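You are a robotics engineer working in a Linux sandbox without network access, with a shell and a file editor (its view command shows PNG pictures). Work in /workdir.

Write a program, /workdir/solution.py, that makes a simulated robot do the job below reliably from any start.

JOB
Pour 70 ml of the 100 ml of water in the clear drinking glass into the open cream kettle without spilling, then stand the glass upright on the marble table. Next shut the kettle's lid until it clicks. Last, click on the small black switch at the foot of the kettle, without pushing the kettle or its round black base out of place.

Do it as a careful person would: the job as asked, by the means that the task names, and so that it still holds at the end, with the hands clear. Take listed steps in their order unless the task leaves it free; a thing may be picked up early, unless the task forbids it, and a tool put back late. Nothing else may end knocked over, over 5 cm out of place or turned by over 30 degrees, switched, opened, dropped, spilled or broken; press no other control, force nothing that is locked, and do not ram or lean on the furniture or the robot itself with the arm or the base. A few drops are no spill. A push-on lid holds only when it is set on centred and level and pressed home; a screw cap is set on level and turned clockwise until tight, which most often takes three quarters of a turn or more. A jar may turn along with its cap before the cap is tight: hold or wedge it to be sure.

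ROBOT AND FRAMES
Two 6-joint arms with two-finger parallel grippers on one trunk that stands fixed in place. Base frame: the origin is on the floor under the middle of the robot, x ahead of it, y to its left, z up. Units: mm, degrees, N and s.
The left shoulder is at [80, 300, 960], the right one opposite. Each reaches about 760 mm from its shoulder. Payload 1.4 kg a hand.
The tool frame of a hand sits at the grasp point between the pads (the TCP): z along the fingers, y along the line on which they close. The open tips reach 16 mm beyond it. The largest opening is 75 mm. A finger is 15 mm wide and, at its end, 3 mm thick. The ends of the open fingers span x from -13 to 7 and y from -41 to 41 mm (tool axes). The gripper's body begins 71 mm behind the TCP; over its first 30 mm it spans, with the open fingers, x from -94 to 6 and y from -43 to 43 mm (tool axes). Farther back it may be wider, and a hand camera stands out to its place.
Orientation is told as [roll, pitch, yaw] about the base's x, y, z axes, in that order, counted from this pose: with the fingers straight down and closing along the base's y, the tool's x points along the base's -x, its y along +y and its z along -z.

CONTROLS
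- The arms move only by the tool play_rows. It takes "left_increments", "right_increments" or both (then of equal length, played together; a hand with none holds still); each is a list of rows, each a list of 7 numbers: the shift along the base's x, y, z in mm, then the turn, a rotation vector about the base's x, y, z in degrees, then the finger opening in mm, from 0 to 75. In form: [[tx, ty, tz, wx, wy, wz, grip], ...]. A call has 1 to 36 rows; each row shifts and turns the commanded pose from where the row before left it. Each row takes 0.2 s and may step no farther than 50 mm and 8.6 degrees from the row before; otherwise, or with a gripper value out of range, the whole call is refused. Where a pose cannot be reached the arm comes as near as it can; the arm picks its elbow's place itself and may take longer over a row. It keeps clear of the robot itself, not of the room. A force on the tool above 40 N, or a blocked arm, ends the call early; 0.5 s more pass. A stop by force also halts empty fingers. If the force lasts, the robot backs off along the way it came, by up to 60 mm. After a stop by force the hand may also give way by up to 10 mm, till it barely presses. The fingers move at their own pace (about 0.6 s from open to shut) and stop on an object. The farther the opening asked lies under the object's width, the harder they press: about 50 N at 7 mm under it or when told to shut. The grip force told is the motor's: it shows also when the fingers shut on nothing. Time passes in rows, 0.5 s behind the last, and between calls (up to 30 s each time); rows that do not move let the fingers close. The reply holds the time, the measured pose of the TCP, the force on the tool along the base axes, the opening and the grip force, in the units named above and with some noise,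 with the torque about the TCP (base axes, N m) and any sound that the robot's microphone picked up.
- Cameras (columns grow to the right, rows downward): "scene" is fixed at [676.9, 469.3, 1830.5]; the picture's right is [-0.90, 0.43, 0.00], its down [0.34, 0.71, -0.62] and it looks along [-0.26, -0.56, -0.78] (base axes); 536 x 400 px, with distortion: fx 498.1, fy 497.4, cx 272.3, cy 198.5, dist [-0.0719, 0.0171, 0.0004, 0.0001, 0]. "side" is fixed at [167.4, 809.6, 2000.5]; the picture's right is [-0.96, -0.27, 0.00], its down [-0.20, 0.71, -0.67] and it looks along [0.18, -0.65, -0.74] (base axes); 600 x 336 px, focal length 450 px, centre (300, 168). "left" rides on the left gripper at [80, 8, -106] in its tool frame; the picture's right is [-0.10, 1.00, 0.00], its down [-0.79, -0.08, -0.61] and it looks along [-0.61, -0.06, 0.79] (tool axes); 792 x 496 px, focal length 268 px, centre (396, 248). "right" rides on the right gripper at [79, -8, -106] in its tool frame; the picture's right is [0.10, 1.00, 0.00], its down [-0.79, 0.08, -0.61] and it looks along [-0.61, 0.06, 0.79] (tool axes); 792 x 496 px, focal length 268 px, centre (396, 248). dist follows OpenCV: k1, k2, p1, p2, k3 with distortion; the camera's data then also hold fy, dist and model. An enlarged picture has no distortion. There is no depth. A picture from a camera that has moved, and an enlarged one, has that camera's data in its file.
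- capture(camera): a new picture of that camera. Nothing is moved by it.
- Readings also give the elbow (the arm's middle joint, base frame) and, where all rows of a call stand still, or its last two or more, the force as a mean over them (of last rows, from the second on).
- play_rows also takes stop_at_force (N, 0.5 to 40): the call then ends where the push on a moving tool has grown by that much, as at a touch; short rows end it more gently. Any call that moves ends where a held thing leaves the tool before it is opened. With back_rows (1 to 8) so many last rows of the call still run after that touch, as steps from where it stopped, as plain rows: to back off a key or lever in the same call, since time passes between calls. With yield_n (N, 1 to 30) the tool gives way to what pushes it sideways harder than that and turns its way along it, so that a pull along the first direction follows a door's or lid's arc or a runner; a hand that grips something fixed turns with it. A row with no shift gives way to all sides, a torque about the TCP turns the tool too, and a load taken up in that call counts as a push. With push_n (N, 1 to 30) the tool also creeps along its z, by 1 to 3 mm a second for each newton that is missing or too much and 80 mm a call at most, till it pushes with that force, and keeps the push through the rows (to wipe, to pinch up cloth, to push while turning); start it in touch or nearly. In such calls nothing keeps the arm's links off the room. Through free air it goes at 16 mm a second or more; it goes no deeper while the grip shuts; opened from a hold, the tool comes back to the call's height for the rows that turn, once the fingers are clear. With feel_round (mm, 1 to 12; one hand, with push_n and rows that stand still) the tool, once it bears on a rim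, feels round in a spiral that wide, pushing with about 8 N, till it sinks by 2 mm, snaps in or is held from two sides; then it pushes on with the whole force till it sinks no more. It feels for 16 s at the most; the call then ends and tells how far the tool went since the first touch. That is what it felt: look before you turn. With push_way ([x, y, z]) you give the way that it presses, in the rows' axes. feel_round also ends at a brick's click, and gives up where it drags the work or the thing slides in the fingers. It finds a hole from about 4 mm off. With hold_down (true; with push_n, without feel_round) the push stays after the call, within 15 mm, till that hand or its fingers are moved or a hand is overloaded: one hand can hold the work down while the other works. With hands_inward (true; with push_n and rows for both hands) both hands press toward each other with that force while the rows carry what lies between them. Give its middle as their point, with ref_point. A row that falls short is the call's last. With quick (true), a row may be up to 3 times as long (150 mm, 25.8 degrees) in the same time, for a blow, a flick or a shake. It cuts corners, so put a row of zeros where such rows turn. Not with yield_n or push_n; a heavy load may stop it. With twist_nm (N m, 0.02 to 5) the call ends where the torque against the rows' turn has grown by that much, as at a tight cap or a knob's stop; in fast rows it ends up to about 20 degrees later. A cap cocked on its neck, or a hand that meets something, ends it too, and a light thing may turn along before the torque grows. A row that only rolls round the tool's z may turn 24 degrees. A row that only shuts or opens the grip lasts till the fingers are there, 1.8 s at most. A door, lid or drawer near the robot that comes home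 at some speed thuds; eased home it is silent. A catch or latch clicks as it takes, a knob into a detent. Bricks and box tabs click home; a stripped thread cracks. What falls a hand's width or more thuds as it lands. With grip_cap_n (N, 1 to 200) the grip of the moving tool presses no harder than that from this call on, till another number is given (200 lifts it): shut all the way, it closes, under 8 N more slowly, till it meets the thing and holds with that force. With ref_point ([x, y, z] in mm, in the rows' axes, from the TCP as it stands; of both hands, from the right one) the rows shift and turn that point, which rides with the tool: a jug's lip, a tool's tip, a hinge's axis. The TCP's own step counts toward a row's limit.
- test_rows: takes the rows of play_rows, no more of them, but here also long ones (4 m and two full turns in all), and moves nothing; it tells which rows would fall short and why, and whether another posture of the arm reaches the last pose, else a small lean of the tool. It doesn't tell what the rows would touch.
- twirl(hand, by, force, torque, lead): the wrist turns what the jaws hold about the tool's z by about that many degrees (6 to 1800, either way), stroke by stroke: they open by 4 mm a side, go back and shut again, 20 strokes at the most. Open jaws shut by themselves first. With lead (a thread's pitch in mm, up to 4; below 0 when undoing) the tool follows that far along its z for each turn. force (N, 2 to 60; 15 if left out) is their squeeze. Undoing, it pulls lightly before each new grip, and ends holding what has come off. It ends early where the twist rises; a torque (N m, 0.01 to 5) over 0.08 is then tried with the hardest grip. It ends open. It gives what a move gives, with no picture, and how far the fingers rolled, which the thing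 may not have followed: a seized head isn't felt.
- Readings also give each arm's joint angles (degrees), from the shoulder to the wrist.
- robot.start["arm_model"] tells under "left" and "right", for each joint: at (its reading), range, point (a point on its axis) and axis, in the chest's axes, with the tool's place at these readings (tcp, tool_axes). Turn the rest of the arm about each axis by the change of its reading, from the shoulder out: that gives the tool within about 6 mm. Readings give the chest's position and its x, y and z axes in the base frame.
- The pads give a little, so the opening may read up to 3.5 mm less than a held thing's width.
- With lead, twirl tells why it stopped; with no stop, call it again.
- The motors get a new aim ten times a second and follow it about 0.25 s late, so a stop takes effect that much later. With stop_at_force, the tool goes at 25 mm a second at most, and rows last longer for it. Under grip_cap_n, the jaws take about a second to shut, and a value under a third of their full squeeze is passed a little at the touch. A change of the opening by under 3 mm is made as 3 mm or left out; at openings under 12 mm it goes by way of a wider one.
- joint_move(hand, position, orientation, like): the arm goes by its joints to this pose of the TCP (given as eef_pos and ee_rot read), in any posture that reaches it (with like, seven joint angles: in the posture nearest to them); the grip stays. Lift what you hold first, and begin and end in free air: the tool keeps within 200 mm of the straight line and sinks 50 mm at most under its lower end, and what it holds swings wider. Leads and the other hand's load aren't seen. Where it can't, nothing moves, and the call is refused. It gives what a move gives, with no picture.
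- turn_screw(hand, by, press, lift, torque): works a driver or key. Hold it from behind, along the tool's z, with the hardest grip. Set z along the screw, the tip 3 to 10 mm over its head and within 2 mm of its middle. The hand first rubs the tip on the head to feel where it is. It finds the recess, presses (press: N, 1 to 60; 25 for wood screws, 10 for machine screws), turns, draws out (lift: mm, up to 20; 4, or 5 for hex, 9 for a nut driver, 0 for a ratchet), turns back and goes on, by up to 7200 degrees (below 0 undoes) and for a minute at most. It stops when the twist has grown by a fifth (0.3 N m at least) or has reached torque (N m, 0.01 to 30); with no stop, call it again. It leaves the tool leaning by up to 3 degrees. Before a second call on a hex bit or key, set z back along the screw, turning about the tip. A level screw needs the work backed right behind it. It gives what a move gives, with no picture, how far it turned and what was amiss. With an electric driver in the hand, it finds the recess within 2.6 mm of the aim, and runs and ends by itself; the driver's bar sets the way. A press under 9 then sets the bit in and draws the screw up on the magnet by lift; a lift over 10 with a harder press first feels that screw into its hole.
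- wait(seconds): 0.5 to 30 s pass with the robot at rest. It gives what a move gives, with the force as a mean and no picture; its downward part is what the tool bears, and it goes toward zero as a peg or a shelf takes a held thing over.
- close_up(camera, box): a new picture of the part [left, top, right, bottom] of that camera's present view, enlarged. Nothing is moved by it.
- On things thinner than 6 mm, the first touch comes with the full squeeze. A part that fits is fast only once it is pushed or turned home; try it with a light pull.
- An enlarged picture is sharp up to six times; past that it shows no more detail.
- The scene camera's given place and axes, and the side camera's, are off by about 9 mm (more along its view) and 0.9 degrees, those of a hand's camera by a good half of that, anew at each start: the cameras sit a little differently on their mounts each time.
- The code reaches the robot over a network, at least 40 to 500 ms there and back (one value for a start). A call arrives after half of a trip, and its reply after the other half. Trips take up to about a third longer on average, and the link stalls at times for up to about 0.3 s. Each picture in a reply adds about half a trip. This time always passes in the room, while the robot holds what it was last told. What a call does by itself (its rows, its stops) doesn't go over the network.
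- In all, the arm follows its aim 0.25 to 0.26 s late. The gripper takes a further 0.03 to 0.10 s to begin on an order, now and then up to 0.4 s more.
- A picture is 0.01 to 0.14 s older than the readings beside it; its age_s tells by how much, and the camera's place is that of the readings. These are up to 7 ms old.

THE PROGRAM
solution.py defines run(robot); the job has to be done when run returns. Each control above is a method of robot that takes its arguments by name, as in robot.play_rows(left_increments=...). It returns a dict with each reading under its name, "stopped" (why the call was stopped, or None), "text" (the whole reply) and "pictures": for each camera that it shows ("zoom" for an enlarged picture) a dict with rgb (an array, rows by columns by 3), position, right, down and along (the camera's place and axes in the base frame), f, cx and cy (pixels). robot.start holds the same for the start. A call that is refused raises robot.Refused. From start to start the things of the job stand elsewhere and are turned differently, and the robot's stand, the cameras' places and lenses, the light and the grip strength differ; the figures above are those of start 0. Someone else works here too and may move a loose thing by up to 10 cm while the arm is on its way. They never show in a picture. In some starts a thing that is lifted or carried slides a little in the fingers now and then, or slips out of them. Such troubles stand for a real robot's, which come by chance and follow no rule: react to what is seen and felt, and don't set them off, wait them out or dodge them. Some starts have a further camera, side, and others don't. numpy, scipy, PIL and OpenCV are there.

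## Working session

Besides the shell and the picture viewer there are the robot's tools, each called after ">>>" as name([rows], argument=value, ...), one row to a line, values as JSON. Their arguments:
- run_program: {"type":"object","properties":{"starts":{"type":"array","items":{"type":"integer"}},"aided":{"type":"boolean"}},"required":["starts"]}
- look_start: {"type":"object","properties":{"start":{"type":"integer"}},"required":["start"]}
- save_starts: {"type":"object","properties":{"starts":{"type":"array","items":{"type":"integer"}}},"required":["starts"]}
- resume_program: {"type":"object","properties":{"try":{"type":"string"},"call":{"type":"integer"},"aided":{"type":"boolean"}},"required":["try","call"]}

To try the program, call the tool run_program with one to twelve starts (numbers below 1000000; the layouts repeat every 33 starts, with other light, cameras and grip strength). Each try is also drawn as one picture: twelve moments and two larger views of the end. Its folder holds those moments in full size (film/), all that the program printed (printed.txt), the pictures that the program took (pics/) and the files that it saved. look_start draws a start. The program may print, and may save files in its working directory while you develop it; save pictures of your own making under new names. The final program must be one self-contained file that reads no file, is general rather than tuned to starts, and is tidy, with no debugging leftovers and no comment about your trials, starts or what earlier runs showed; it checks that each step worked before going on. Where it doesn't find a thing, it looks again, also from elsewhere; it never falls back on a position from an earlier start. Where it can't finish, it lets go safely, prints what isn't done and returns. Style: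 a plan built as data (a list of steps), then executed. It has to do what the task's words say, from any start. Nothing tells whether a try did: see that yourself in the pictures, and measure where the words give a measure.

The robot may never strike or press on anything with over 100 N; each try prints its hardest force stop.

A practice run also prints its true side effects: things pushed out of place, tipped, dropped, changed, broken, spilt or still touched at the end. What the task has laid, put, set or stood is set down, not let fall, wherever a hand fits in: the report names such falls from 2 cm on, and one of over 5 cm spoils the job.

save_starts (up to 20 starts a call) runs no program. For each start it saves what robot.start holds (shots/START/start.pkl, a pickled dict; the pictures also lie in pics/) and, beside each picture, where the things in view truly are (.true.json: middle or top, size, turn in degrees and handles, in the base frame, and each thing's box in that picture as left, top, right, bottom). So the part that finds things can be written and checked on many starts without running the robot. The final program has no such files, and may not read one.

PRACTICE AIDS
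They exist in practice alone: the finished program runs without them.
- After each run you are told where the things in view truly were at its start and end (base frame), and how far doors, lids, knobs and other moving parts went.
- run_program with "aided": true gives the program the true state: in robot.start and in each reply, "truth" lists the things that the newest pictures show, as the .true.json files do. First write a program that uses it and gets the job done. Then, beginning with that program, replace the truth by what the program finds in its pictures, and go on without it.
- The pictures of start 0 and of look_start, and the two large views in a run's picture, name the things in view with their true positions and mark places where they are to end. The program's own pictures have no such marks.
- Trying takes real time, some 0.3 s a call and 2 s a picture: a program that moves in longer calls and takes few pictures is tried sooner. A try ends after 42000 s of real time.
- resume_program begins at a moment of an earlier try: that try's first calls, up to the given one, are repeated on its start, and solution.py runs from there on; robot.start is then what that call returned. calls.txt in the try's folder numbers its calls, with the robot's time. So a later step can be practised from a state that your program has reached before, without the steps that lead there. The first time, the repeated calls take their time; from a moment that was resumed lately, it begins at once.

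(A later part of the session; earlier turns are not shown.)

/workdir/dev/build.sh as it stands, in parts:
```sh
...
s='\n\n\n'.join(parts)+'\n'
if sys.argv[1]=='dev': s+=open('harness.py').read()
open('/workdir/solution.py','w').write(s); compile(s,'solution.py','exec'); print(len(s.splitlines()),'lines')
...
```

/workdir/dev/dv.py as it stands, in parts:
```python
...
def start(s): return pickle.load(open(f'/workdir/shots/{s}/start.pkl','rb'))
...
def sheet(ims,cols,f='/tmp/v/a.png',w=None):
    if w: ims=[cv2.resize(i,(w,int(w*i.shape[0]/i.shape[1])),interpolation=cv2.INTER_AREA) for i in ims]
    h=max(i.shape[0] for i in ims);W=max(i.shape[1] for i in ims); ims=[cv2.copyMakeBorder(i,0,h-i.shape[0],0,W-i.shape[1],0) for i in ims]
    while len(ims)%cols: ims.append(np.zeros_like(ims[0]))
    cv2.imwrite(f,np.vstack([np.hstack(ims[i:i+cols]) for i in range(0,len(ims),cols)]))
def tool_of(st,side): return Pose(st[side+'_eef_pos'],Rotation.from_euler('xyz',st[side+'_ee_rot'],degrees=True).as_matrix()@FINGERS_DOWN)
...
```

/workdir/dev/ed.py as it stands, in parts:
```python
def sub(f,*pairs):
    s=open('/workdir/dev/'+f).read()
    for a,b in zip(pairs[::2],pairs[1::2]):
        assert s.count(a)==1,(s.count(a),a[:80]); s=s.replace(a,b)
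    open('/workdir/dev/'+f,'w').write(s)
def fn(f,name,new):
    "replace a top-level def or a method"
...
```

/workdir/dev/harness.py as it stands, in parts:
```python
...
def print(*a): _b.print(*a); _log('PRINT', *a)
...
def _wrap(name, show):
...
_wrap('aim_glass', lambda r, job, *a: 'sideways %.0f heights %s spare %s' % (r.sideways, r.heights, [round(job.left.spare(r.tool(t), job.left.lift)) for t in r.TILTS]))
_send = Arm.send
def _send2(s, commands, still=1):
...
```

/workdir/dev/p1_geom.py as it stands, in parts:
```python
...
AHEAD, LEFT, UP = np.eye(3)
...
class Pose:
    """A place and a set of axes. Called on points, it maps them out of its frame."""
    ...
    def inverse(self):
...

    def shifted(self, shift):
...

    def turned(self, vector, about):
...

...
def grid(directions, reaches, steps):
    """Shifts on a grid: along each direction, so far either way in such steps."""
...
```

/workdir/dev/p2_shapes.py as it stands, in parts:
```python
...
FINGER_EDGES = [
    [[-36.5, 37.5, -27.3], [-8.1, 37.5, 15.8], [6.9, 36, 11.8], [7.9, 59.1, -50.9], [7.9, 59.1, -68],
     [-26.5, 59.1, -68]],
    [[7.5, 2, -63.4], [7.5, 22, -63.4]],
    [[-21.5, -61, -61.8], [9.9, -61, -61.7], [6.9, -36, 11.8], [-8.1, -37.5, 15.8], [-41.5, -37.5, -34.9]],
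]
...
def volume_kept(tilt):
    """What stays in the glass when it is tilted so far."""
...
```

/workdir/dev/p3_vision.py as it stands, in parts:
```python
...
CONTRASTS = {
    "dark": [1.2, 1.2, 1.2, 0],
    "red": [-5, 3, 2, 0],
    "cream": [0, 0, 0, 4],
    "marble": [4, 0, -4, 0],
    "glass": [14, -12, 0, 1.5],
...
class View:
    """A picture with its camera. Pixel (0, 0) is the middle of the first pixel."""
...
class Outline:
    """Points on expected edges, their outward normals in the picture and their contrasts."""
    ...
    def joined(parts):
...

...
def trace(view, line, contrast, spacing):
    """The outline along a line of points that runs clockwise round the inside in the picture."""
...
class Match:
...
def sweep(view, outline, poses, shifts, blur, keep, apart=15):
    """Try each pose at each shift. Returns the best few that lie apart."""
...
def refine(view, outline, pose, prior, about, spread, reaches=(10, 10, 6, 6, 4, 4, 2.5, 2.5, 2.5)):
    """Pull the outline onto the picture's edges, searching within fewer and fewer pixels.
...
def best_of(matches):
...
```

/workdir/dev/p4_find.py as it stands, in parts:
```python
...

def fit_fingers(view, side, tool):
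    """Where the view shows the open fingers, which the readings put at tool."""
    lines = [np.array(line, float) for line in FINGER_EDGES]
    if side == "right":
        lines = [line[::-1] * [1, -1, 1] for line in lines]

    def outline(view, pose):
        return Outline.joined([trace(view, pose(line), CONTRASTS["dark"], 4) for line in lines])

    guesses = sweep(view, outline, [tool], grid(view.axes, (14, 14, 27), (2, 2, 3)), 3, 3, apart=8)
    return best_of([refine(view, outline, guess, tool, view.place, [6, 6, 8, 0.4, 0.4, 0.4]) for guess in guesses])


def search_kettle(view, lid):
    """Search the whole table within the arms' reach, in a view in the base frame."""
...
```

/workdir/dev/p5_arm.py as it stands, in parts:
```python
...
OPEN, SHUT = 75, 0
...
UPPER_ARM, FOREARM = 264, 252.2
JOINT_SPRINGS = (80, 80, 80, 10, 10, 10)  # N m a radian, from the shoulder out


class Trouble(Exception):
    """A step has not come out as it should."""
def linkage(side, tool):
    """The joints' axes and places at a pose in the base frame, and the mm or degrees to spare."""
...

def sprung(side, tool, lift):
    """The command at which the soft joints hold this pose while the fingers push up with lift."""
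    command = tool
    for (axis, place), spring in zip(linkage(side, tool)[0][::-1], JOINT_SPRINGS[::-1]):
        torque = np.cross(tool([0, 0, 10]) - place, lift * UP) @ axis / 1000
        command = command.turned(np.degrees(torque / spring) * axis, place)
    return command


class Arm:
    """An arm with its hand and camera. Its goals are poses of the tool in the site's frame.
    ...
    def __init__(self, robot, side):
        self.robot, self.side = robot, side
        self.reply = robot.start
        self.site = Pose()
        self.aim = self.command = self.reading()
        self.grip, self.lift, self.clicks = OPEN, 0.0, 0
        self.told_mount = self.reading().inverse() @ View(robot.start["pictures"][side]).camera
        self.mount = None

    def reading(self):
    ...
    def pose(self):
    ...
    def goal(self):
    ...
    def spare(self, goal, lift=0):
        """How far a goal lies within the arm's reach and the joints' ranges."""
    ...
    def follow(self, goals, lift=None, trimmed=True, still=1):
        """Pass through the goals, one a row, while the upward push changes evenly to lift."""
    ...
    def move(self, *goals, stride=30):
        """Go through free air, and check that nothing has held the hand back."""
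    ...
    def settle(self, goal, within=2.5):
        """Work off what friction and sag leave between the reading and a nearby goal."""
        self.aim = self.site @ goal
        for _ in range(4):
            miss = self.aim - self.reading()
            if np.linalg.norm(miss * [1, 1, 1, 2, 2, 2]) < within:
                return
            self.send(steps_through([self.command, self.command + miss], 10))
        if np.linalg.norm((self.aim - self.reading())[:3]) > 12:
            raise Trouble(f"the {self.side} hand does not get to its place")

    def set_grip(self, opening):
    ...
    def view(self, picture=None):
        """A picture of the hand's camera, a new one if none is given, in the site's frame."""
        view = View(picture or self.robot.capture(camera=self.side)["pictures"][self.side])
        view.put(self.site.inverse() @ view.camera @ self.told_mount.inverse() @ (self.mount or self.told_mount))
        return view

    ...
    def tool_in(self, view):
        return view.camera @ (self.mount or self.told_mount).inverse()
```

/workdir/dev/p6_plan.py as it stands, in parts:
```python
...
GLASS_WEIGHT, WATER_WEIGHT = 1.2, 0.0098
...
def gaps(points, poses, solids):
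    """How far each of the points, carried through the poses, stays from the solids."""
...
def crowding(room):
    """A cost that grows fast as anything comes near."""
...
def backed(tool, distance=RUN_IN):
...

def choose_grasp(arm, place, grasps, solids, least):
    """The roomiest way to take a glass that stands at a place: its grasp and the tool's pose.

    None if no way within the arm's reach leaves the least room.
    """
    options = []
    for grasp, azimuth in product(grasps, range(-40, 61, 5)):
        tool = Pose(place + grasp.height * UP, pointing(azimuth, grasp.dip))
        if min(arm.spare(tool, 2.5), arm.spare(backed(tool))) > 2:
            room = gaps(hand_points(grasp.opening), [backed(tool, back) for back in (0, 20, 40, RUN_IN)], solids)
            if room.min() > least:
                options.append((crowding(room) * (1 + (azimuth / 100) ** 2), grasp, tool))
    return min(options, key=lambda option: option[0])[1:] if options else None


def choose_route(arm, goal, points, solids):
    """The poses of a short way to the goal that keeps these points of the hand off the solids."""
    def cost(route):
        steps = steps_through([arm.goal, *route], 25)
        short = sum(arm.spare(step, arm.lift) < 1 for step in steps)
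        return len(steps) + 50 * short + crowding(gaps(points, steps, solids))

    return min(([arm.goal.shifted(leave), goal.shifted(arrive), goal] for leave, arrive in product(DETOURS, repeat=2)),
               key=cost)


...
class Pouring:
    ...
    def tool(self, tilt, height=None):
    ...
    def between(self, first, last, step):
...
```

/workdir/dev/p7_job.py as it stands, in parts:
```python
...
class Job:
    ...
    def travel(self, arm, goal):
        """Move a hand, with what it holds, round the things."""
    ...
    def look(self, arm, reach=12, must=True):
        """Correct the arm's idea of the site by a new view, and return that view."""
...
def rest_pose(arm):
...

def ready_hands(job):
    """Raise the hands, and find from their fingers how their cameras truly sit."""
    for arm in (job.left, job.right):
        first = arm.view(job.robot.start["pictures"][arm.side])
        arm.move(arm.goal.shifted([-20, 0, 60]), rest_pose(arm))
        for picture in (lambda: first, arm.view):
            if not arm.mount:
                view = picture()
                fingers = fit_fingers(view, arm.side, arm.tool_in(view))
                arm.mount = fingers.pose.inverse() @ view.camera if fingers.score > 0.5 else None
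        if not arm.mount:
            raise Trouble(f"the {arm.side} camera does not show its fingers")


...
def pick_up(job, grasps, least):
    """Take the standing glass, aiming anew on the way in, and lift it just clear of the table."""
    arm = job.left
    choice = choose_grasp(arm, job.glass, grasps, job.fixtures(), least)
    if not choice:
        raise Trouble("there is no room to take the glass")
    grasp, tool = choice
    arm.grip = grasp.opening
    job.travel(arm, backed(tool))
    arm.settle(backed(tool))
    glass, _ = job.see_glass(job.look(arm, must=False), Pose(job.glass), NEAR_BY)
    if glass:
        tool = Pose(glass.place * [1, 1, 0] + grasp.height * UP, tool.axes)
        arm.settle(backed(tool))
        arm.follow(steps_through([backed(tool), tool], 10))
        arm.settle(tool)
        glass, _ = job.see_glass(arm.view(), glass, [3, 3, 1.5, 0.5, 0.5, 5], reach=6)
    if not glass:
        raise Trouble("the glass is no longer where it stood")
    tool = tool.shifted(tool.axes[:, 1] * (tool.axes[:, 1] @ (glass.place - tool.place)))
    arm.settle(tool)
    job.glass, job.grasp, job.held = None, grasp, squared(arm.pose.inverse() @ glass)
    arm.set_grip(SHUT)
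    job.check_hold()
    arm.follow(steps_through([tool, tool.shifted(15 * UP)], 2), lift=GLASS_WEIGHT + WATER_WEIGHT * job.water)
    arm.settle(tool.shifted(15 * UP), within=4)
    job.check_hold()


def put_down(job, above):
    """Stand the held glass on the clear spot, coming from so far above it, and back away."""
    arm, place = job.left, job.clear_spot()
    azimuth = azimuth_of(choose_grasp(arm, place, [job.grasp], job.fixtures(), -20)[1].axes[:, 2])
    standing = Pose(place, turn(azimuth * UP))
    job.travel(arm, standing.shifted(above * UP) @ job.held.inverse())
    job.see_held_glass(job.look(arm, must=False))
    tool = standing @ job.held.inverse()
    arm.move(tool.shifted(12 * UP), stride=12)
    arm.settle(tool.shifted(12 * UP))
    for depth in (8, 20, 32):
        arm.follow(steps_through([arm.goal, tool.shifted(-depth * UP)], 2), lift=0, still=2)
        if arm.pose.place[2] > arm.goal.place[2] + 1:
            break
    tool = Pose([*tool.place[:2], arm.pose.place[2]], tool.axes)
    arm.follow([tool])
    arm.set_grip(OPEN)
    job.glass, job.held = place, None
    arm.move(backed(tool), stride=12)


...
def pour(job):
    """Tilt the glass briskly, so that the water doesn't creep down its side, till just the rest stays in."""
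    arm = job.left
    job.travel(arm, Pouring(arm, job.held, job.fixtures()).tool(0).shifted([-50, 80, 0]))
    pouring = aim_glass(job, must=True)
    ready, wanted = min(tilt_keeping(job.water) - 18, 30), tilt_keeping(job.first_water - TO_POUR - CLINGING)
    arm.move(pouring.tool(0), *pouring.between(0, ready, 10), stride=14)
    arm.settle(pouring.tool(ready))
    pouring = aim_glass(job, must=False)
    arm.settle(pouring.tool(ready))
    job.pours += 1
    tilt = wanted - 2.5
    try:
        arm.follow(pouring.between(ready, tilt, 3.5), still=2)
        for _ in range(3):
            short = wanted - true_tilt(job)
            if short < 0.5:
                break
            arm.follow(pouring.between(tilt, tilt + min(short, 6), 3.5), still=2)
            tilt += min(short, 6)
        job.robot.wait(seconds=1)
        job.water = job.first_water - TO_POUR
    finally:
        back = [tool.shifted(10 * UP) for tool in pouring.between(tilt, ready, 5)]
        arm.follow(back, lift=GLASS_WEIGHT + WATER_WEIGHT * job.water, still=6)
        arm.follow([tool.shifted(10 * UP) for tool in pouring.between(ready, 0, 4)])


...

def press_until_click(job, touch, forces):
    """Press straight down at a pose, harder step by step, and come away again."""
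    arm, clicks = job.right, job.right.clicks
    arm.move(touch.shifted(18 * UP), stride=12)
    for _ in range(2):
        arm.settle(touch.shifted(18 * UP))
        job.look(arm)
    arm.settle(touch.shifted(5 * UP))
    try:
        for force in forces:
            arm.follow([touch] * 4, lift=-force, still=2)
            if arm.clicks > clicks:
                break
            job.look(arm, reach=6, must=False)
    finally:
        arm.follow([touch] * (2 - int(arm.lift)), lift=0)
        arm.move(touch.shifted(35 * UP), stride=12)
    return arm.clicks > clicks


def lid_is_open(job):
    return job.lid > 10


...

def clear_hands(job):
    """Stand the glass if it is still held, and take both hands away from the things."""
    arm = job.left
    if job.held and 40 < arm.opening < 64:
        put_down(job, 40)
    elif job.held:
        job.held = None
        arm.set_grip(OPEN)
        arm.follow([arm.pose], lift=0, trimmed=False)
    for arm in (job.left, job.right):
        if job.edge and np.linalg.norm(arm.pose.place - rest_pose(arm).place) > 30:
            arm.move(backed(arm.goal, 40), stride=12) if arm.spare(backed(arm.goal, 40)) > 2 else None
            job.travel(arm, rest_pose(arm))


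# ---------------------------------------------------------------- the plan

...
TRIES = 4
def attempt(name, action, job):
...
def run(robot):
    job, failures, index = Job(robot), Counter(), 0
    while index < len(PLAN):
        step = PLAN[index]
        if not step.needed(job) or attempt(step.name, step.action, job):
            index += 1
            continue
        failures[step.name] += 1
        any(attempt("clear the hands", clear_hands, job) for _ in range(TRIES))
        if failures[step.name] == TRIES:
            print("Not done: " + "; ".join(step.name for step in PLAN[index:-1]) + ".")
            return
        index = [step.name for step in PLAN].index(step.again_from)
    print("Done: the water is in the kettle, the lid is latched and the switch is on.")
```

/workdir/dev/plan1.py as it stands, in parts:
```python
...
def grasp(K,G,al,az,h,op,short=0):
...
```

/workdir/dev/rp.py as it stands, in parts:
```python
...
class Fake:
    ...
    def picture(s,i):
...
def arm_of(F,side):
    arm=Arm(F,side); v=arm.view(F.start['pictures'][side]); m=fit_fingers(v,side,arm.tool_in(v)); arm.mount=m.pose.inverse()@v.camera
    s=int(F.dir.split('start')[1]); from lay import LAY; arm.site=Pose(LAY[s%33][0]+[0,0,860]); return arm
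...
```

View /workdir/runs/013_start71/film.png

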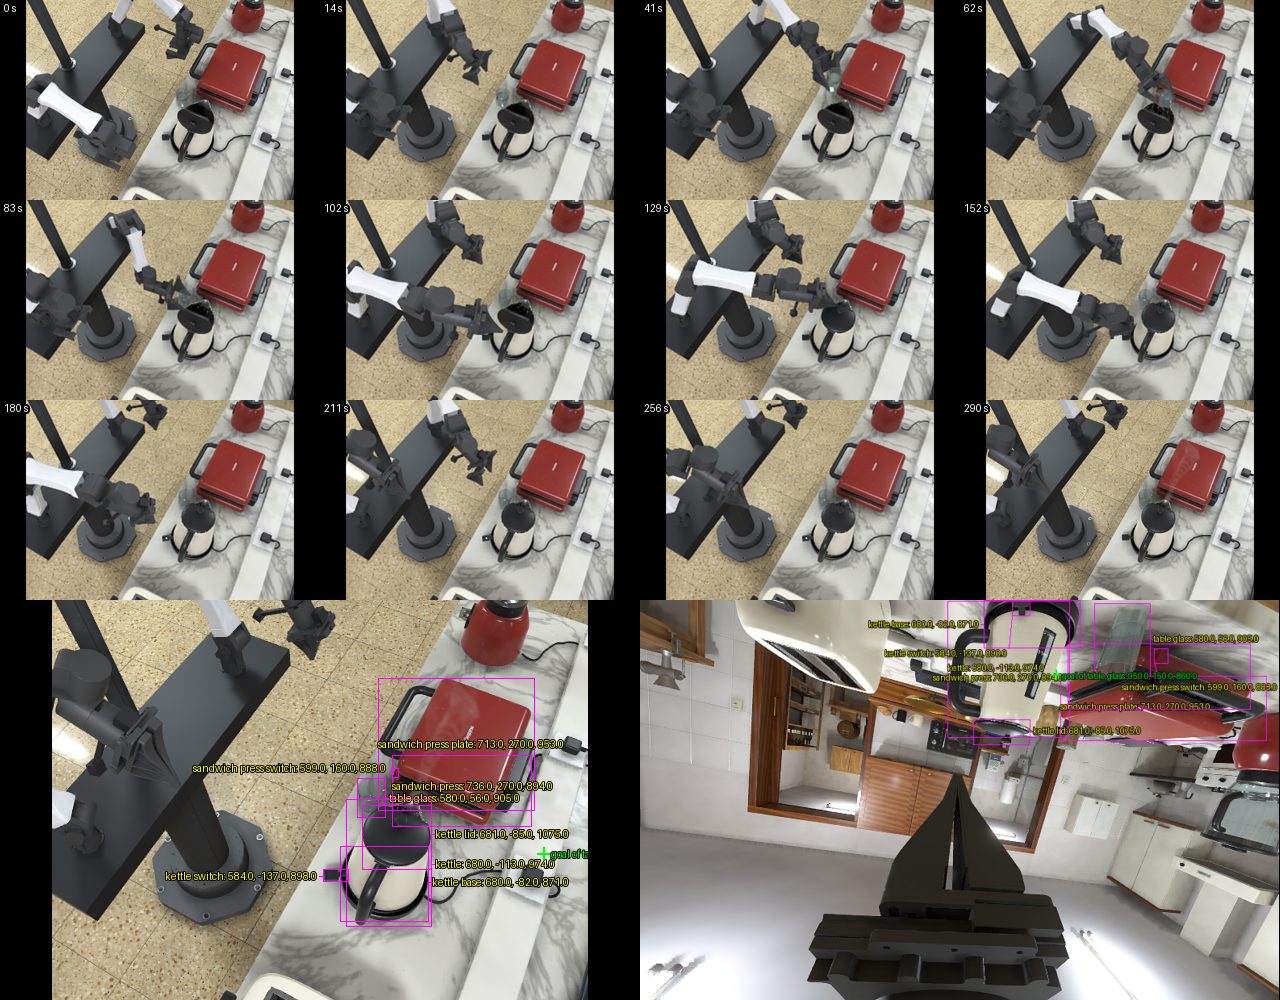

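```bash
cd /workdir/dev; export OPENBLAS_NUM_THREADS=1; cat > rep.py <<'E'
import sys,re,glob,pickle
for d in sorted(sum([glob.glob(f'/workdir/runs/{a}*') for a in sys.argv[1:]],[])):
    L=open(d+'/log.txt').read().split('\n'); out=[]; sec=''; tt=None; clk=[]; T=0; w=[]; tr=0
    for l in L:
        if l.startswith('=='): sec=l
        m=re.search(r' t([\d.]+) [lr] n',l)
        if m: T=float(m[1])
        m=re.search(r'TRUE.* tilt (\d+)',l)
        if m: tt=m[1]
        if 'true_tilt' in l: out.append('%.1f/%s'%(float(l.split()[1]),tt))
        if 'measure_water' in l: w.append(l.split()[1][:5])
        if 'aim_glass' in l: sw=l.split()[2]
        if 'click' in l and ' lift ' in l: clk.append('%s@%.0f%s'%(re.search(r'lift (\S+)',l)[1],T,'STOP' if 'passed its limit' in l else ''))
        tr+=l.startswith('PRINT Trouble')
    print(d.split('/')[-1],'side',sw if out else '','tilt',*out,'| water',*w,'| clicks',*clk,'| end %.0f troubles %d'%(T,tr))
E
python3 rep.py 011 012 013; python3 - <<'E'
import pickle
C=pickle.load(open('/workdir/runs/013_start71/calls.pkl','rb'))
print(C[109][2]['text'][:900]); p=None
for i,(n,kw,r) in enumerate(C):
    if 'clock' in r: T=r['clock']
    for t in r.get('truth',[]) or []:
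        if t['name']=='kettle switch' and i>100: print(i,T,t.get('now'),end=' | ')
    for l in r.get('text','').split('\n'):
        if 'heard' in l: print(i,T,l)
E
```

```text
011_start14 side 70 tilt 70.3/70 72.7/73 | water 100.6 31.25 31.60 31.25 31.60 31.60 31.60 31.60 | clicks | end 234 troubles 4
012_start28 side 72 tilt 69.9/71 73.8/74 | water 98.93 100.6 30.20 | clicks -7.5@191 -4.5@229 | end 251 troubles 0
013_start66 side 70 tilt 70.1/71 72.8/73 | water 100.1 100.6 28.12 | clicks -7.5@174 -4.5@210 | end 231 troubles 0
013_start67 side 78 tilt 69.9/70 73.0/74 | water 100.1 28.46 | clicks -11.0@124 -8.5@165 | end 187 troubles 0
013_start68 side 70 tilt 69.6/71 73.4/74 | water 94.75 100.6 25.01 | clicks -11.0@189 -4.5@230 | end 252 troubles 0
013_start70 side 70 tilt 70.8/70 73.2/72 | water 100.6 100.1 36.19 | clicks -11.0@186 -4.5@219 | end 240 troubles 0
013_start71 side 78 tilt 69.8/70 73.4/73 | water 100.1 29.50 29.50 29.50 29.50 29.50 29.50 29.50 | clicks -14.5@132 -8.5@166STOP 0.0@286 | end 290 troubles 25
013_start74 side 75 tilt 70.3/71 73.0/74 | water 100.1 100.1 100.1 29.85 | clicks -7.5@170 -4.5@200 | end 221 troubles 2
clock: 166.1
left_eef_pos: [431.6, 81.7, 1056.0]
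left_ee_rot: [-1.4, -52.4, 10.8]
left_wrist_force: [0.4, 0.2, -0.2]
left_torque: [0.02, 0.03, 0.01]
left_opening: 0.0
left_grasp_force: 42.6
left_joint angles: [41.1, 8.1, 0.0, 89.3, 42.8, 127.5, 37.2]
left_elbow: [103.0, 262.0, 1221.0]
right_eef_pos: [572.2, -141.8, 910.5]
right_ee_rot: [6.9, -41.6, 20.8]
right_wrist_force: [0.4, -0.1, 1.2]
right_torque: [0.07, -0.09, 0.02]
right_opening: 0.0
right_grasp_force: 0.1
right_joint angles: [14.1, 34.1, 0.0, 83.3, 21.8, 78.7, -5.1]
right_elbow: [223.0, -258.8, 1179.0]
right joints allow a turn about the tool's z of: [120.0, -110.0]
chest position: [-0.0, 0.0, 960.0]
chest axes: [[1.0, 0.0, 0.0], [0.0, 1.0, 0.0], [0.0, 0.0, 1.0]]
heard: click
stops so far: 1, the hardest at 40 N
stopped in row 4 (right hand): the force on the tool passed its limit at 40 N (the readings are from after the stop); 
85 131.5 heard: click
101 155.0 0.0 | 102 157.1 0.0 | 103 158.9 0.8 | 104 158.9 0.8 | 105 161.6 0.9 | 106 161.6 0.9 | 107 164.0 0.9 | 108 164.0 0.9 | 109 166.1 14.0 | 109 166.1 heard: click
110 168.9 14.0 | 111 170.2 14.0 | 112 171.8 14.0 | 113 175.5 14.0 | 114 177.0 14.0 | 115 178.6 14.0 | 116 180.2 14.0 | 117 181.7 14.0 | 118 185.5 14.0 | 119 188.1 14.0 | 120 189.7 14.0 | 121 193.3 14.0 | 122 194.9 14.0 | 123 196.4 14.0 | 124 198.0 14.0 | 125 199.6 14.0 | 126 199.6 14.0 | 127 203.5 14.0 | 128 203.5 14.0 | 129 207.6 14.0 | 130 207.6 14.0 | 131 207.6 14.0 | 132 211.3 14.0 | 133 211.3 14.0 | 134 211.3 14.0 | 135 215.2 14.0 | 136 217.8 14.0 | 137 219.4 14.0 | 138 223.1 14.0 | 139 224.6 14.0 | 140 226.2 14.0 | 141 227.7 14.0 | 142 229.3 14.0 | 143 229.3 14.0 | 144 233.3 14.0 | 145 233.3 14.0 | 146 237.3 14.0 | 147 237.3 14.0 | 148 237.3 14.0 | 149 241.0 14.0 | 150 241.0 14.0 | 151 241.0 14.0 | 152 245.1 14.0 | 153 247.9 14.0 | 154 249.4 14.0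 | 155 253.1 14.0 | 156 254.7 14.0 | 157 256.3 14.0 | 158 257.8 14.0 | 159 259.4 14.0 | 160 259.4 14.0 | 161 263.5 14.0 | 162 263.5 14.0 | 163 267.5 14.0 | 164 267.5 14.0 | 165 267.5 14.0 | 166 271.4 14.0 | 167 271.4 14.0 | 168 271.4 14.0 | 169 275.4 14.0 | 170 278.2 14.0 | 171 279.8 14.0 | 172 283.4 14.0 | 173 284.9 14.0 | 174 286.5 0.0 | 174 286.5 heard: click
175 288.1 0.0 | 176 289.6 0.0 | 
```

```bash
cd /workdir/dev; export OPENBLAS_NUM_THREADS=1; cat > t_tilt.py <<'E'
from rp import *
import re
print([ (t,round(volume_kept(t),1)) for t in range(68,78)])
for d in sorted(sum([glob.glob(f'/workdir/runs/{a}*') for a in sys.argv[1:]],[])):
    C=pickle.load(open(d+'/calls.pkl','rb')); o=[]; 
    for i,(n,kw,r) in enumerate(C):
        g=[t for t in r.get('truth',[]) or [] if t['name']=='table glass']
        if g and g[0]['tilt']>60 and n in('play_rows','wait'): o.append('#%d t%.1f n%d tilt %s'%(i,r['clock'],len(kw.get('left_increments',[])),g[0]['tilt'])); G=g[0]; last=i
    W=re.findall(r'measure_water (\S+)',open(d+'/log.txt').read())
    print(d[14:],*o,'next t%.1f'%C[last+1][2].get('clock',0),W[-1][:4],sep=' | ')
print(G)
E
python3 t_tilt.py 011 012 013
```

```text
[(68, np.float64(39.2)), (69, np.float64(36.2)), (70, np.float64(33.2)), (71, np.float64(30.3)), (72, np.float64(27.5)), (73, np.float64(24.7)), (74, np.float64(22.1)), (75, np.float64(19.5)), (76, np.float64(17.0)), (77, np.float64(14.7))]
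011_start14 | #36 t73.0 n15 tilt 70 | #39 t76.6 n3 tilt 73 | #42 t80.9 n0 tilt 73 | next t84.8 | 31.6
012_start28 | #65 t115.2 n15 tilt 71 | #68 t118.3 n3 tilt 74 | #71 t121.8 n0 tilt 74 | next t125.8 | 30.2
013_start66 | #60 t99.6 n15 tilt 71 | #63 t102.2 n3 tilt 73 | #66 t105.1 n0 tilt 73 | next t108.8 | 28.1
013_start67 | #30 t54.2 n15 tilt 70 | #33 t56.5 n3 tilt 74 | #36 t59.1 n0 tilt 74 | next t62.9 | 28.4
013_start68 | #61 t108.2 n15 tilt 71 | #64 t111.3 n3 tilt 74 | #67 t114.7 n0 tilt 74 | next t118.7 | 25.0
013_start70 | #64 t105.6 n15 tilt 70 | #67 t108.4 n3 tilt 72 | #70 t111.6 n0 tilt 72 | next t115.3 | 36.1
013_start71 | #33 t54.5 n15 tilt 70 | #36 t56.5 n3 tilt 73 | #39 t58.7 n0 tilt 73 | next t62.5 | 29.5
013_start74 | #56 t98.5 n15 tilt 71 | #59 t100.7 n3 tilt 74 | #62 t103.3 n0 tilt 74 | next t107.0 | 29.8
{'name': 'table glass', 'centre': [685.0, 26.0, 1139.0], 'size': [60.0, 57.0, 90.0], 'yaw': 162.0, 'tilt': 74, 'foot_top_z': [1091.0, 1186.0]}
```

```bash
cd /workdir/dev; export OPENBLAS_NUM_THREADS=1; cat > t_v.py <<'E'
from rp import *
ims=[]
for run,i in [('013_start68',63),('013_start68',66),('013_start70',66),('013_start70',69)]:
    F=Fake(run); print(F.calls[i][0]); ims.append(F.picture(i)['rgb'][::-1,::-1,::-1].copy())
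sheet(ims,2)
E
python3 t_v.py
```

```text
close_up
close_up
close_up
close_up
```

View /tmp/v/a.png

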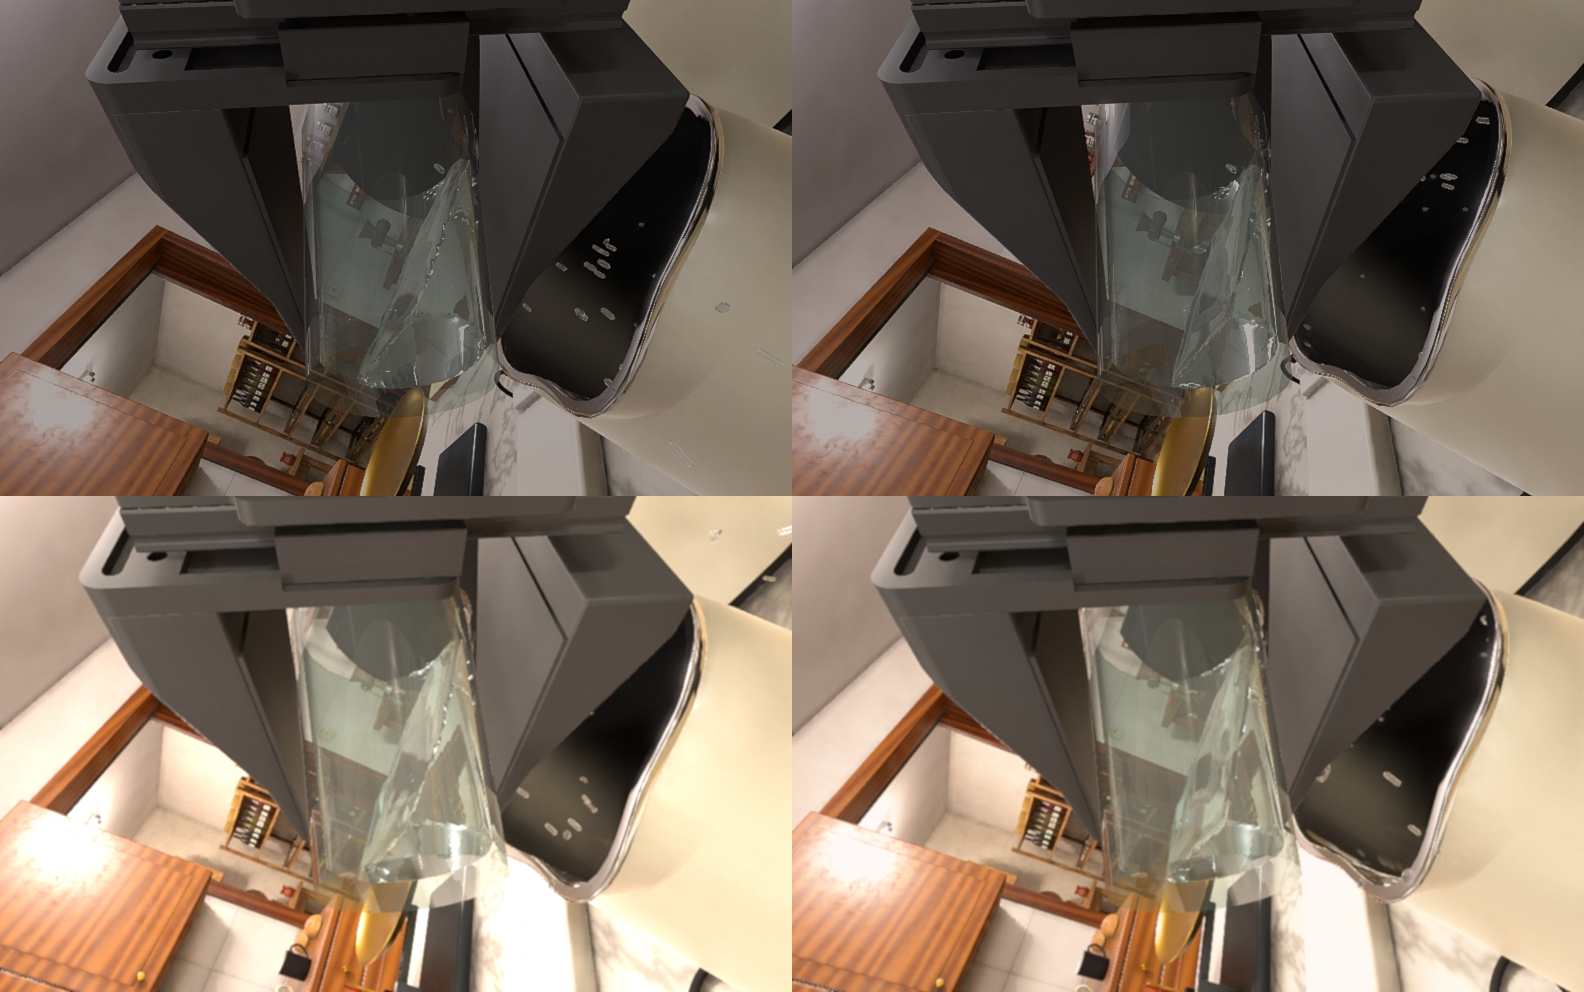

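```bash
cd /workdir/dev; export OPENBLAS_NUM_THREADS=1; cat > t_lag.py <<'E'
from rp import *
import re
def jac(side,tool): return np.array([np.r_[np.cross(a,tool.place-p)*np.pi/180,a] for a,p in linkage(side,tool)[0]]).T
ALL=[]
for d in sorted(sum([glob.glob(f'/workdir/runs/{a}*') for a in sys.argv[1:]],[])):
    C=pickle.load(open(d+'/calls.pkl','rb')); lifts={int(a):float(b) for a,b in re.findall(r'#(\d+) t[\d.]+ [lr] n.* lift (\S+)',open(d+'/log.txt').read())}
    for side in('left','right'):
        cmd=tool_of(C[0][2],side); rows=[]; s=np.zeros(6)
        for i,(n,kw,r) in enumerate(C):
            if n!='play_rows' or side+'_increments' not in kw: continue
            if r['stopped'] or 'out of reach' in r['text']: break
            for row in kw[side+'_increments']:
                s=np.clip(s+np.linalg.solve(jac(side,cmd),row[:6]),-1.2,1.2); cmd=cmd+np.array(row[:6])
            t=tool_of(r,side); lf=lifts.get(i,-9)
            if lf>=0: rows.append((s,np.linalg.solve(jac(side,t),cmd-sprung(side,t,lf)),lf,linkage(side,t)[0][2][1][0]))
        o=''
        for j in range(6):
            up=[l[j] for m,l,f,x in rows if m[j]>1.1]; dn=[l[j] for m,l,f,x in rows if m[j]<-1.1]
            o+=' | %5.2f %5.2f'%(np.median(up or [np.nan]),np.median(dn or [np.nan]))
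        print(d[14:],side[0],o); ALL+=rows
for name,sel in(('empty',[r for r in ALL if r[2]==0]),('loaded',[r for r in ALL if r[2]>0])):
  for j in range(6):
    up=[l[j] for m,l,f,x in sel if m[j]>1.1]; dn=[l[j] for m,l,f,x in sel if m[j]<-1.1]
    print(name,j+1,'up',np.percentile(up,[10,50,90]).round(2).tolist(),'down',np.percentile(dn,[10,50,90]).round(2).tolist())
E
python3 t_lag.py 012 013 2>/dev/null
```

```text
012_start28 l  |  0.33 -0.03 |  0.79 -0.45 |  0.22 -0.61 |  0.25 -0.53 |  0.21 -0.36 |  0.27 -0.18
012_start28 r  |  0.22 -0.10 |  0.74 -0.09 |  0.50 -0.71 |  0.56 -0.57 |  0.40 -0.37 |  0.31 -0.29
013_start66 l  |  0.31 -0.03 |  0.68 -0.96 |  0.28 -0.47 |  0.28 -0.72 |  0.23 -0.47 |  0.27 -0.31
013_start66 r  |  0.34  0.09 |  0.50 -0.64 |  0.32 -0.21 |  0.29 -0.42 |  0.39 -0.58 |  0.37 -0.26
013_start67 l  |  0.24 -0.20 |  0.90 -0.64 | -0.07 -0.44 |  0.00 -0.65 |  0.62 -0.21 |  0.11 -0.41
013_start67 r  |  0.15 -0.43 |  0.69 -0.65 |  0.22 -1.07 |  0.78 -0.13 |  0.56 -0.41 |  0.27 -0.59
013_start68 l  |  0.17 -0.10 |  0.69 -0.89 | -0.18 -0.89 |  0.80 -0.36 |  0.30 -0.38 |  0.20 -0.36
013_start68 r  |  0.21  0.04 |  0.71 -0.35 |  0.05 -1.20 |  0.71 -0.25 |  0.15 -0.30 |  0.34 -0.19
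013_start70 l  |  0.18 -0.09 |  0.44 -0.51 |  0.01 -0.65 |  0.66 -0.38 |  0.37 -0.27 |  0.24 -0.48
013_start70 r  |  0.33 -0.18 |  0.39 -0.59 |  0.98 -0.08 |  0.02 -0.96 |  0.28 -0.52 |  0.27 -0.13
013_start71 l  |  0.09 -0.36 |  0.78 -0.48 |  0.51 -0.67 |  0.65 -0.40 |  0.48 -0.00 |  0.14 -0.83
013_start71 r  | -0.01 -0.29 |  0.85 -0.13 |  0.06 -0.72 |  0.86  0.09 |  0.48 -0.12 |  0.26 -0.40
013_start74 l  |  0.32 -0.13 |  0.33 -0.12 | -0.02  0.06 |   nan -0.09 |  0.29 -0.70 |  0.17 -0.21
013_start74 r  |  0.14 -0.17 |  0.75 -0.64 |  0.44 -0.58 |  0.46 -0.61 |  0.55 -0.29 |  0.19 -0.35
empty 1 up [-0.0, 0.21, 0.37] down [-0.46, -0.15, 0.09]
empty 2 up [0.25, 0.68, 1.01] down [-0.98, -0.47, -0.0]
empty 3 up [-0.22, 0.22, 0.83] down [-1.24, -0.61, -0.17]
empty 4 up [-0.06, 0.49, 1.07] down [-0.96, -0.38, 0.18]
empty 5 up [0.03, 0.39, 0.74] down [-0.63, -0.33, 0.04]
empty 6 up [0.01, 0.27, 0.61] down [-0.92, -0.33, -0.04]
loaded 1 up [0.07, 0.23, 0.35] down [-0.33, -0.12, 0.04]
loaded 2 up [0.4, 0.79, 1.03] down [-1.47, -1.03, -0.69]
loaded 3 up [-0.32, 0.15, 1.05] down [-1.26, -0.6, -0.07]
loaded 4 up [-0.22, 0.41, 1.05] down [-1.29, -0.8, -0.34]
loaded 5 up [0.03, 0.25, 0.61] down [-0.56, -0.37, -0.05]
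loaded 6 up [0.01, 0.2, 0.36] down [-0.55, -0.45, -0.11]
```

```bash
cd /workdir/dev; export OPENBLAS_NUM_THREADS=1
python3 - <<'E'
from ed import *
sub('p5_arm.py',
'''JOINT_SPRINGS = (80, 80, 80, 10, 10, 10)  # N m a radian, from the shoulder out
''','''JOINT_SPRINGS = (80, 80, 80, 10, 10, 10)  # N m a radian, from the shoulder out
JOINT_DRAG = np.array([0.15, 0.5, 0.35, 0.35, 0.3, 0.25])  # degrees that friction keeps each joint behind
''',
'''def sprung(side''','''def joint_motions(side, tool):
    """The tool's shift and turn for one degree of each joint, in columns."""
    return np.array([np.r_[np.radians(np.cross(axis, tool.place - place)), axis]
                     for axis, place in linkage(side, tool)[0]]).T


def sprung(side''',
'''        self.aim = self.command = self.reading()
''','''        self.aim = self.command = self.sent = self.reading()
        self.lead = np.zeros(6)
''')
fn('p5_arm.py','send','''
    def rows_to(self, command):
        """The rows that lead to a command, with each joint ahead of it by as much as it will drag."""
        motions = joint_motions(self.side, command)
        turns = np.linalg.lstsq(motions, command - self.command, rcond=None)[0]
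        self.lead = np.clip(self.lead + 3 * turns, -JOINT_DRAG, JOINT_DRAG)
        change = (command + motions @ self.lead) - self.sent
        self.command, self.sent = command, self.sent + change
        count = int(max(np.linalg.norm(change[:3]) / 48, np.linalg.norm(change[3:]) / 8)) + 1
        return [[*(change / count).tolist(), self.grip]] * count

    def send(self, commands, still=1):
        rows = [row for command in commands for row in self.rows_to(command)] + [[0] * 6 + [self.grip]] * still
        for first in range(0, len(rows), 36):
            self.reply = self.robot.play_rows(**{self.side + "_increments": rows[first:first + 36]})
            self.clicks += any("heard" in line and "click" in line for line in self.reply["text"].splitlines())
            if self.reply["stopped"] or "out of reach" in self.reply["text"]:
                self.aim, self.lead = self.reading(), np.zeros(6)
                self.lift = 0.0 if self.reply["stopped"] else self.lift
                self.command = self.sent = sprung(self.side, self.aim, self.lift)
                raise Trouble(f"the {self.side} arm stopped: {self.reply['stopped'] or 'out of reach'}")
''')
sub('p5_arm.py','''            if np.linalg.norm(miss * [1, 1, 1, 2, 2, 2]) < within:
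                return
''','''            if np.linalg.norm(miss * [1, 1, 1, 2, 2, 2]) < within or linkage(self.side, self.command + miss)[1] < 0:
                break
''')
sub('p6_plan.py','''def choose_grasp(''','''def eased(arm, tool):
    """The pose, dipped by a few degrees if the wrist can't bend so far there or on the way back."""
    tools = [tool.turned(dip * tool.axes[:, 1], tool.place) for dip in range(8)]
    return max(tools, key=lambda tool: min(arm.spare(tool, 2.5), arm.spare(backed(tool)), 3))


def choose_grasp(''',
'''        return len(steps) + 50 * short + crowding(gaps(points, steps, solids))
''','''        rise = max(step.place[2] for step in steps) if arm.lift else 0
        return len(steps) + 50 * short + rise / 8 + crowding(gaps(points, steps, solids))
''',
'''    """The poses of a short way to the goal that keeps these points of the hand off the solids."""''',
'''    """The poses of a short way to the goal, low if loaded, that keeps the points off the solids."""''')
fn('p4_find.py','fit_fingers','''
def fit_fingers(view, side, tool):
    """The camera's pose in the tool, from the open fingers, which the readings put at tool."""
    lines = [np.array(line, float) for line in FINGER_EDGES]
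    if side == "right":
        lines = [line[::-1] * [1, -1, 1] for line in lines]

    def outline(view, pose):
        return Outline.joined([trace(view, pose(line), CONTRASTS["dark"], 4) for line in lines])

    guesses = sweep(view, outline, [tool], grid(view.axes, (14, 14, 27), (2, 2, 3)), 3, 3, apart=8)
    fingers = best_of([refine(view, outline, guess, tool, view.place, [6, 6, 8, 0.4, 0.4, 0.4]) for guess in guesses])
    return Match(fingers.pose.inverse() @ view.camera, fingers.score, fingers.count)
''')
fn('p7_job.py','ready_hands','''
def ready_hands(job):
    """Raise the hands, and find from their fingers how their cameras truly sit."""
    for arm in (job.left, job.right):
        views = [arm.view()]
        arm.move(arm.goal.shifted([-20, 0, 60]), rest_pose(arm))
        mount = best_of([fit_fingers(view, arm.side, arm.tool_in(view)) for view in views + [arm.view()]])
        if mount.score < 0.5:
            raise Trouble(f"the {arm.side} camera does not show its fingers")
        arm.mount = mount.pose
''')
sub('p5_arm.py','''        self.told_mount = self.reading().inverse() @ View(robot.start["pictures"][side]).camera
        self.mount = None
''','''        self.mount = self.told_mount = self.reading().inverse() @ View(robot.start["pictures"][side]).camera
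''','@ (self.mount or self.told_mount))','@ self.mount)','(self.mount or self.told_mount).inverse()','self.mount.inverse()')
sub('p7_job.py','''        tool = Pose(glass.place * [1, 1, 0] + grasp.height * UP, tool.axes)
''','''        tool = eased(arm, Pose(glass.place * [1, 1, 0] + grasp.height * UP, tool.axes))
''','''    tool = standing @ job.held.inverse()
''','''    tool = eased(arm, standing @ job.held.inverse())
''',
'''        back = [tool.shifted(10 * UP) for tool in pouring.between(tilt, ready, 5)]
        arm.follow(back, lift=GLASS_WEIGHT + WATER_WEIGHT * job.water, still=6)
        arm.follow([tool.shifted(10 * UP) for tool in pouring.between(ready, 0, 4)])
''','''        arm.follow(pouring.between(tilt, ready, 5), lift=GLASS_WEIGHT + WATER_WEIGHT * job.water, still=6)
        arm.follow(pouring.between(ready, 0, 4))
''')
fn('p7_job.py','press_until_click','''
def press_until_click(job, touch, forces):
    """Press straight down at a pose, harder step by step, and come away again."""
    arm, clicks = job.right, job.right.clicks
    arm.move(touch.shifted(18 * UP), stride=12)
    for _ in range(2):
        arm.settle(touch.shifted(18 * UP))
        job.look(arm)
    arm.settle(touch.shifted(5 * UP))
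    try:
        for force in forces:
            arm.follow([touch] * 4, lift=-force, still=2)
            if arm.clicks > clicks:
                break
            job.look(arm, reach=6, must=False)
    except Trouble:  # A catch that snaps in may stop the arm.
        if arm.clicks == clicks:
            raise
    finally:
        arm.follow([touch] * (2 - int(arm.lift)), lift=0, trimmed=False)
        arm.move(touch.shifted(35 * UP), stride=12)
    return arm.clicks > clicks
''')
fn('p7_job.py','clear_hands','''
def clear_hands(job):
    """Stand the glass if it is still held, and take both hands away from the things."""
    arm = job.left
    if job.held and 40 < arm.opening < 64:
        put_down(job, 40)
    elif job.held:
        job.held = None
        arm.set_grip(OPEN)
        arm.follow([arm.pose], lift=0, trimmed=False)
    for arm in (job.left, job.right):
        if job.edge and np.linalg.norm(arm.pose.place - rest_pose(arm).place) > 30:
            if arm.spare(backed(arm.goal, 40)) > 2:
                arm.move(backed(arm.goal, 40), stride=12)
            job.travel(arm, rest_pose(arm))
''')
sub('p7_job.py','''        any(attempt("clear the hands", clear_hands, job) for _ in range(TRIES))
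''','''        for _ in range(TRIES):
            if attempt("clear the hands", clear_hands, job):
                break
''')
sub('rp.py',"arm.mount=m.pose.inverse()@v.camera","arm.mount=m.pose")
sub('harness.py',"""_send = Arm.send""","""_wrap('eased', lambda r, arm, t: 'by %.0f' % np.linalg.norm((r - t)[3:]))
_send = Arm.send""")
E
./build.sh dev
```

```text
1397 lines
```

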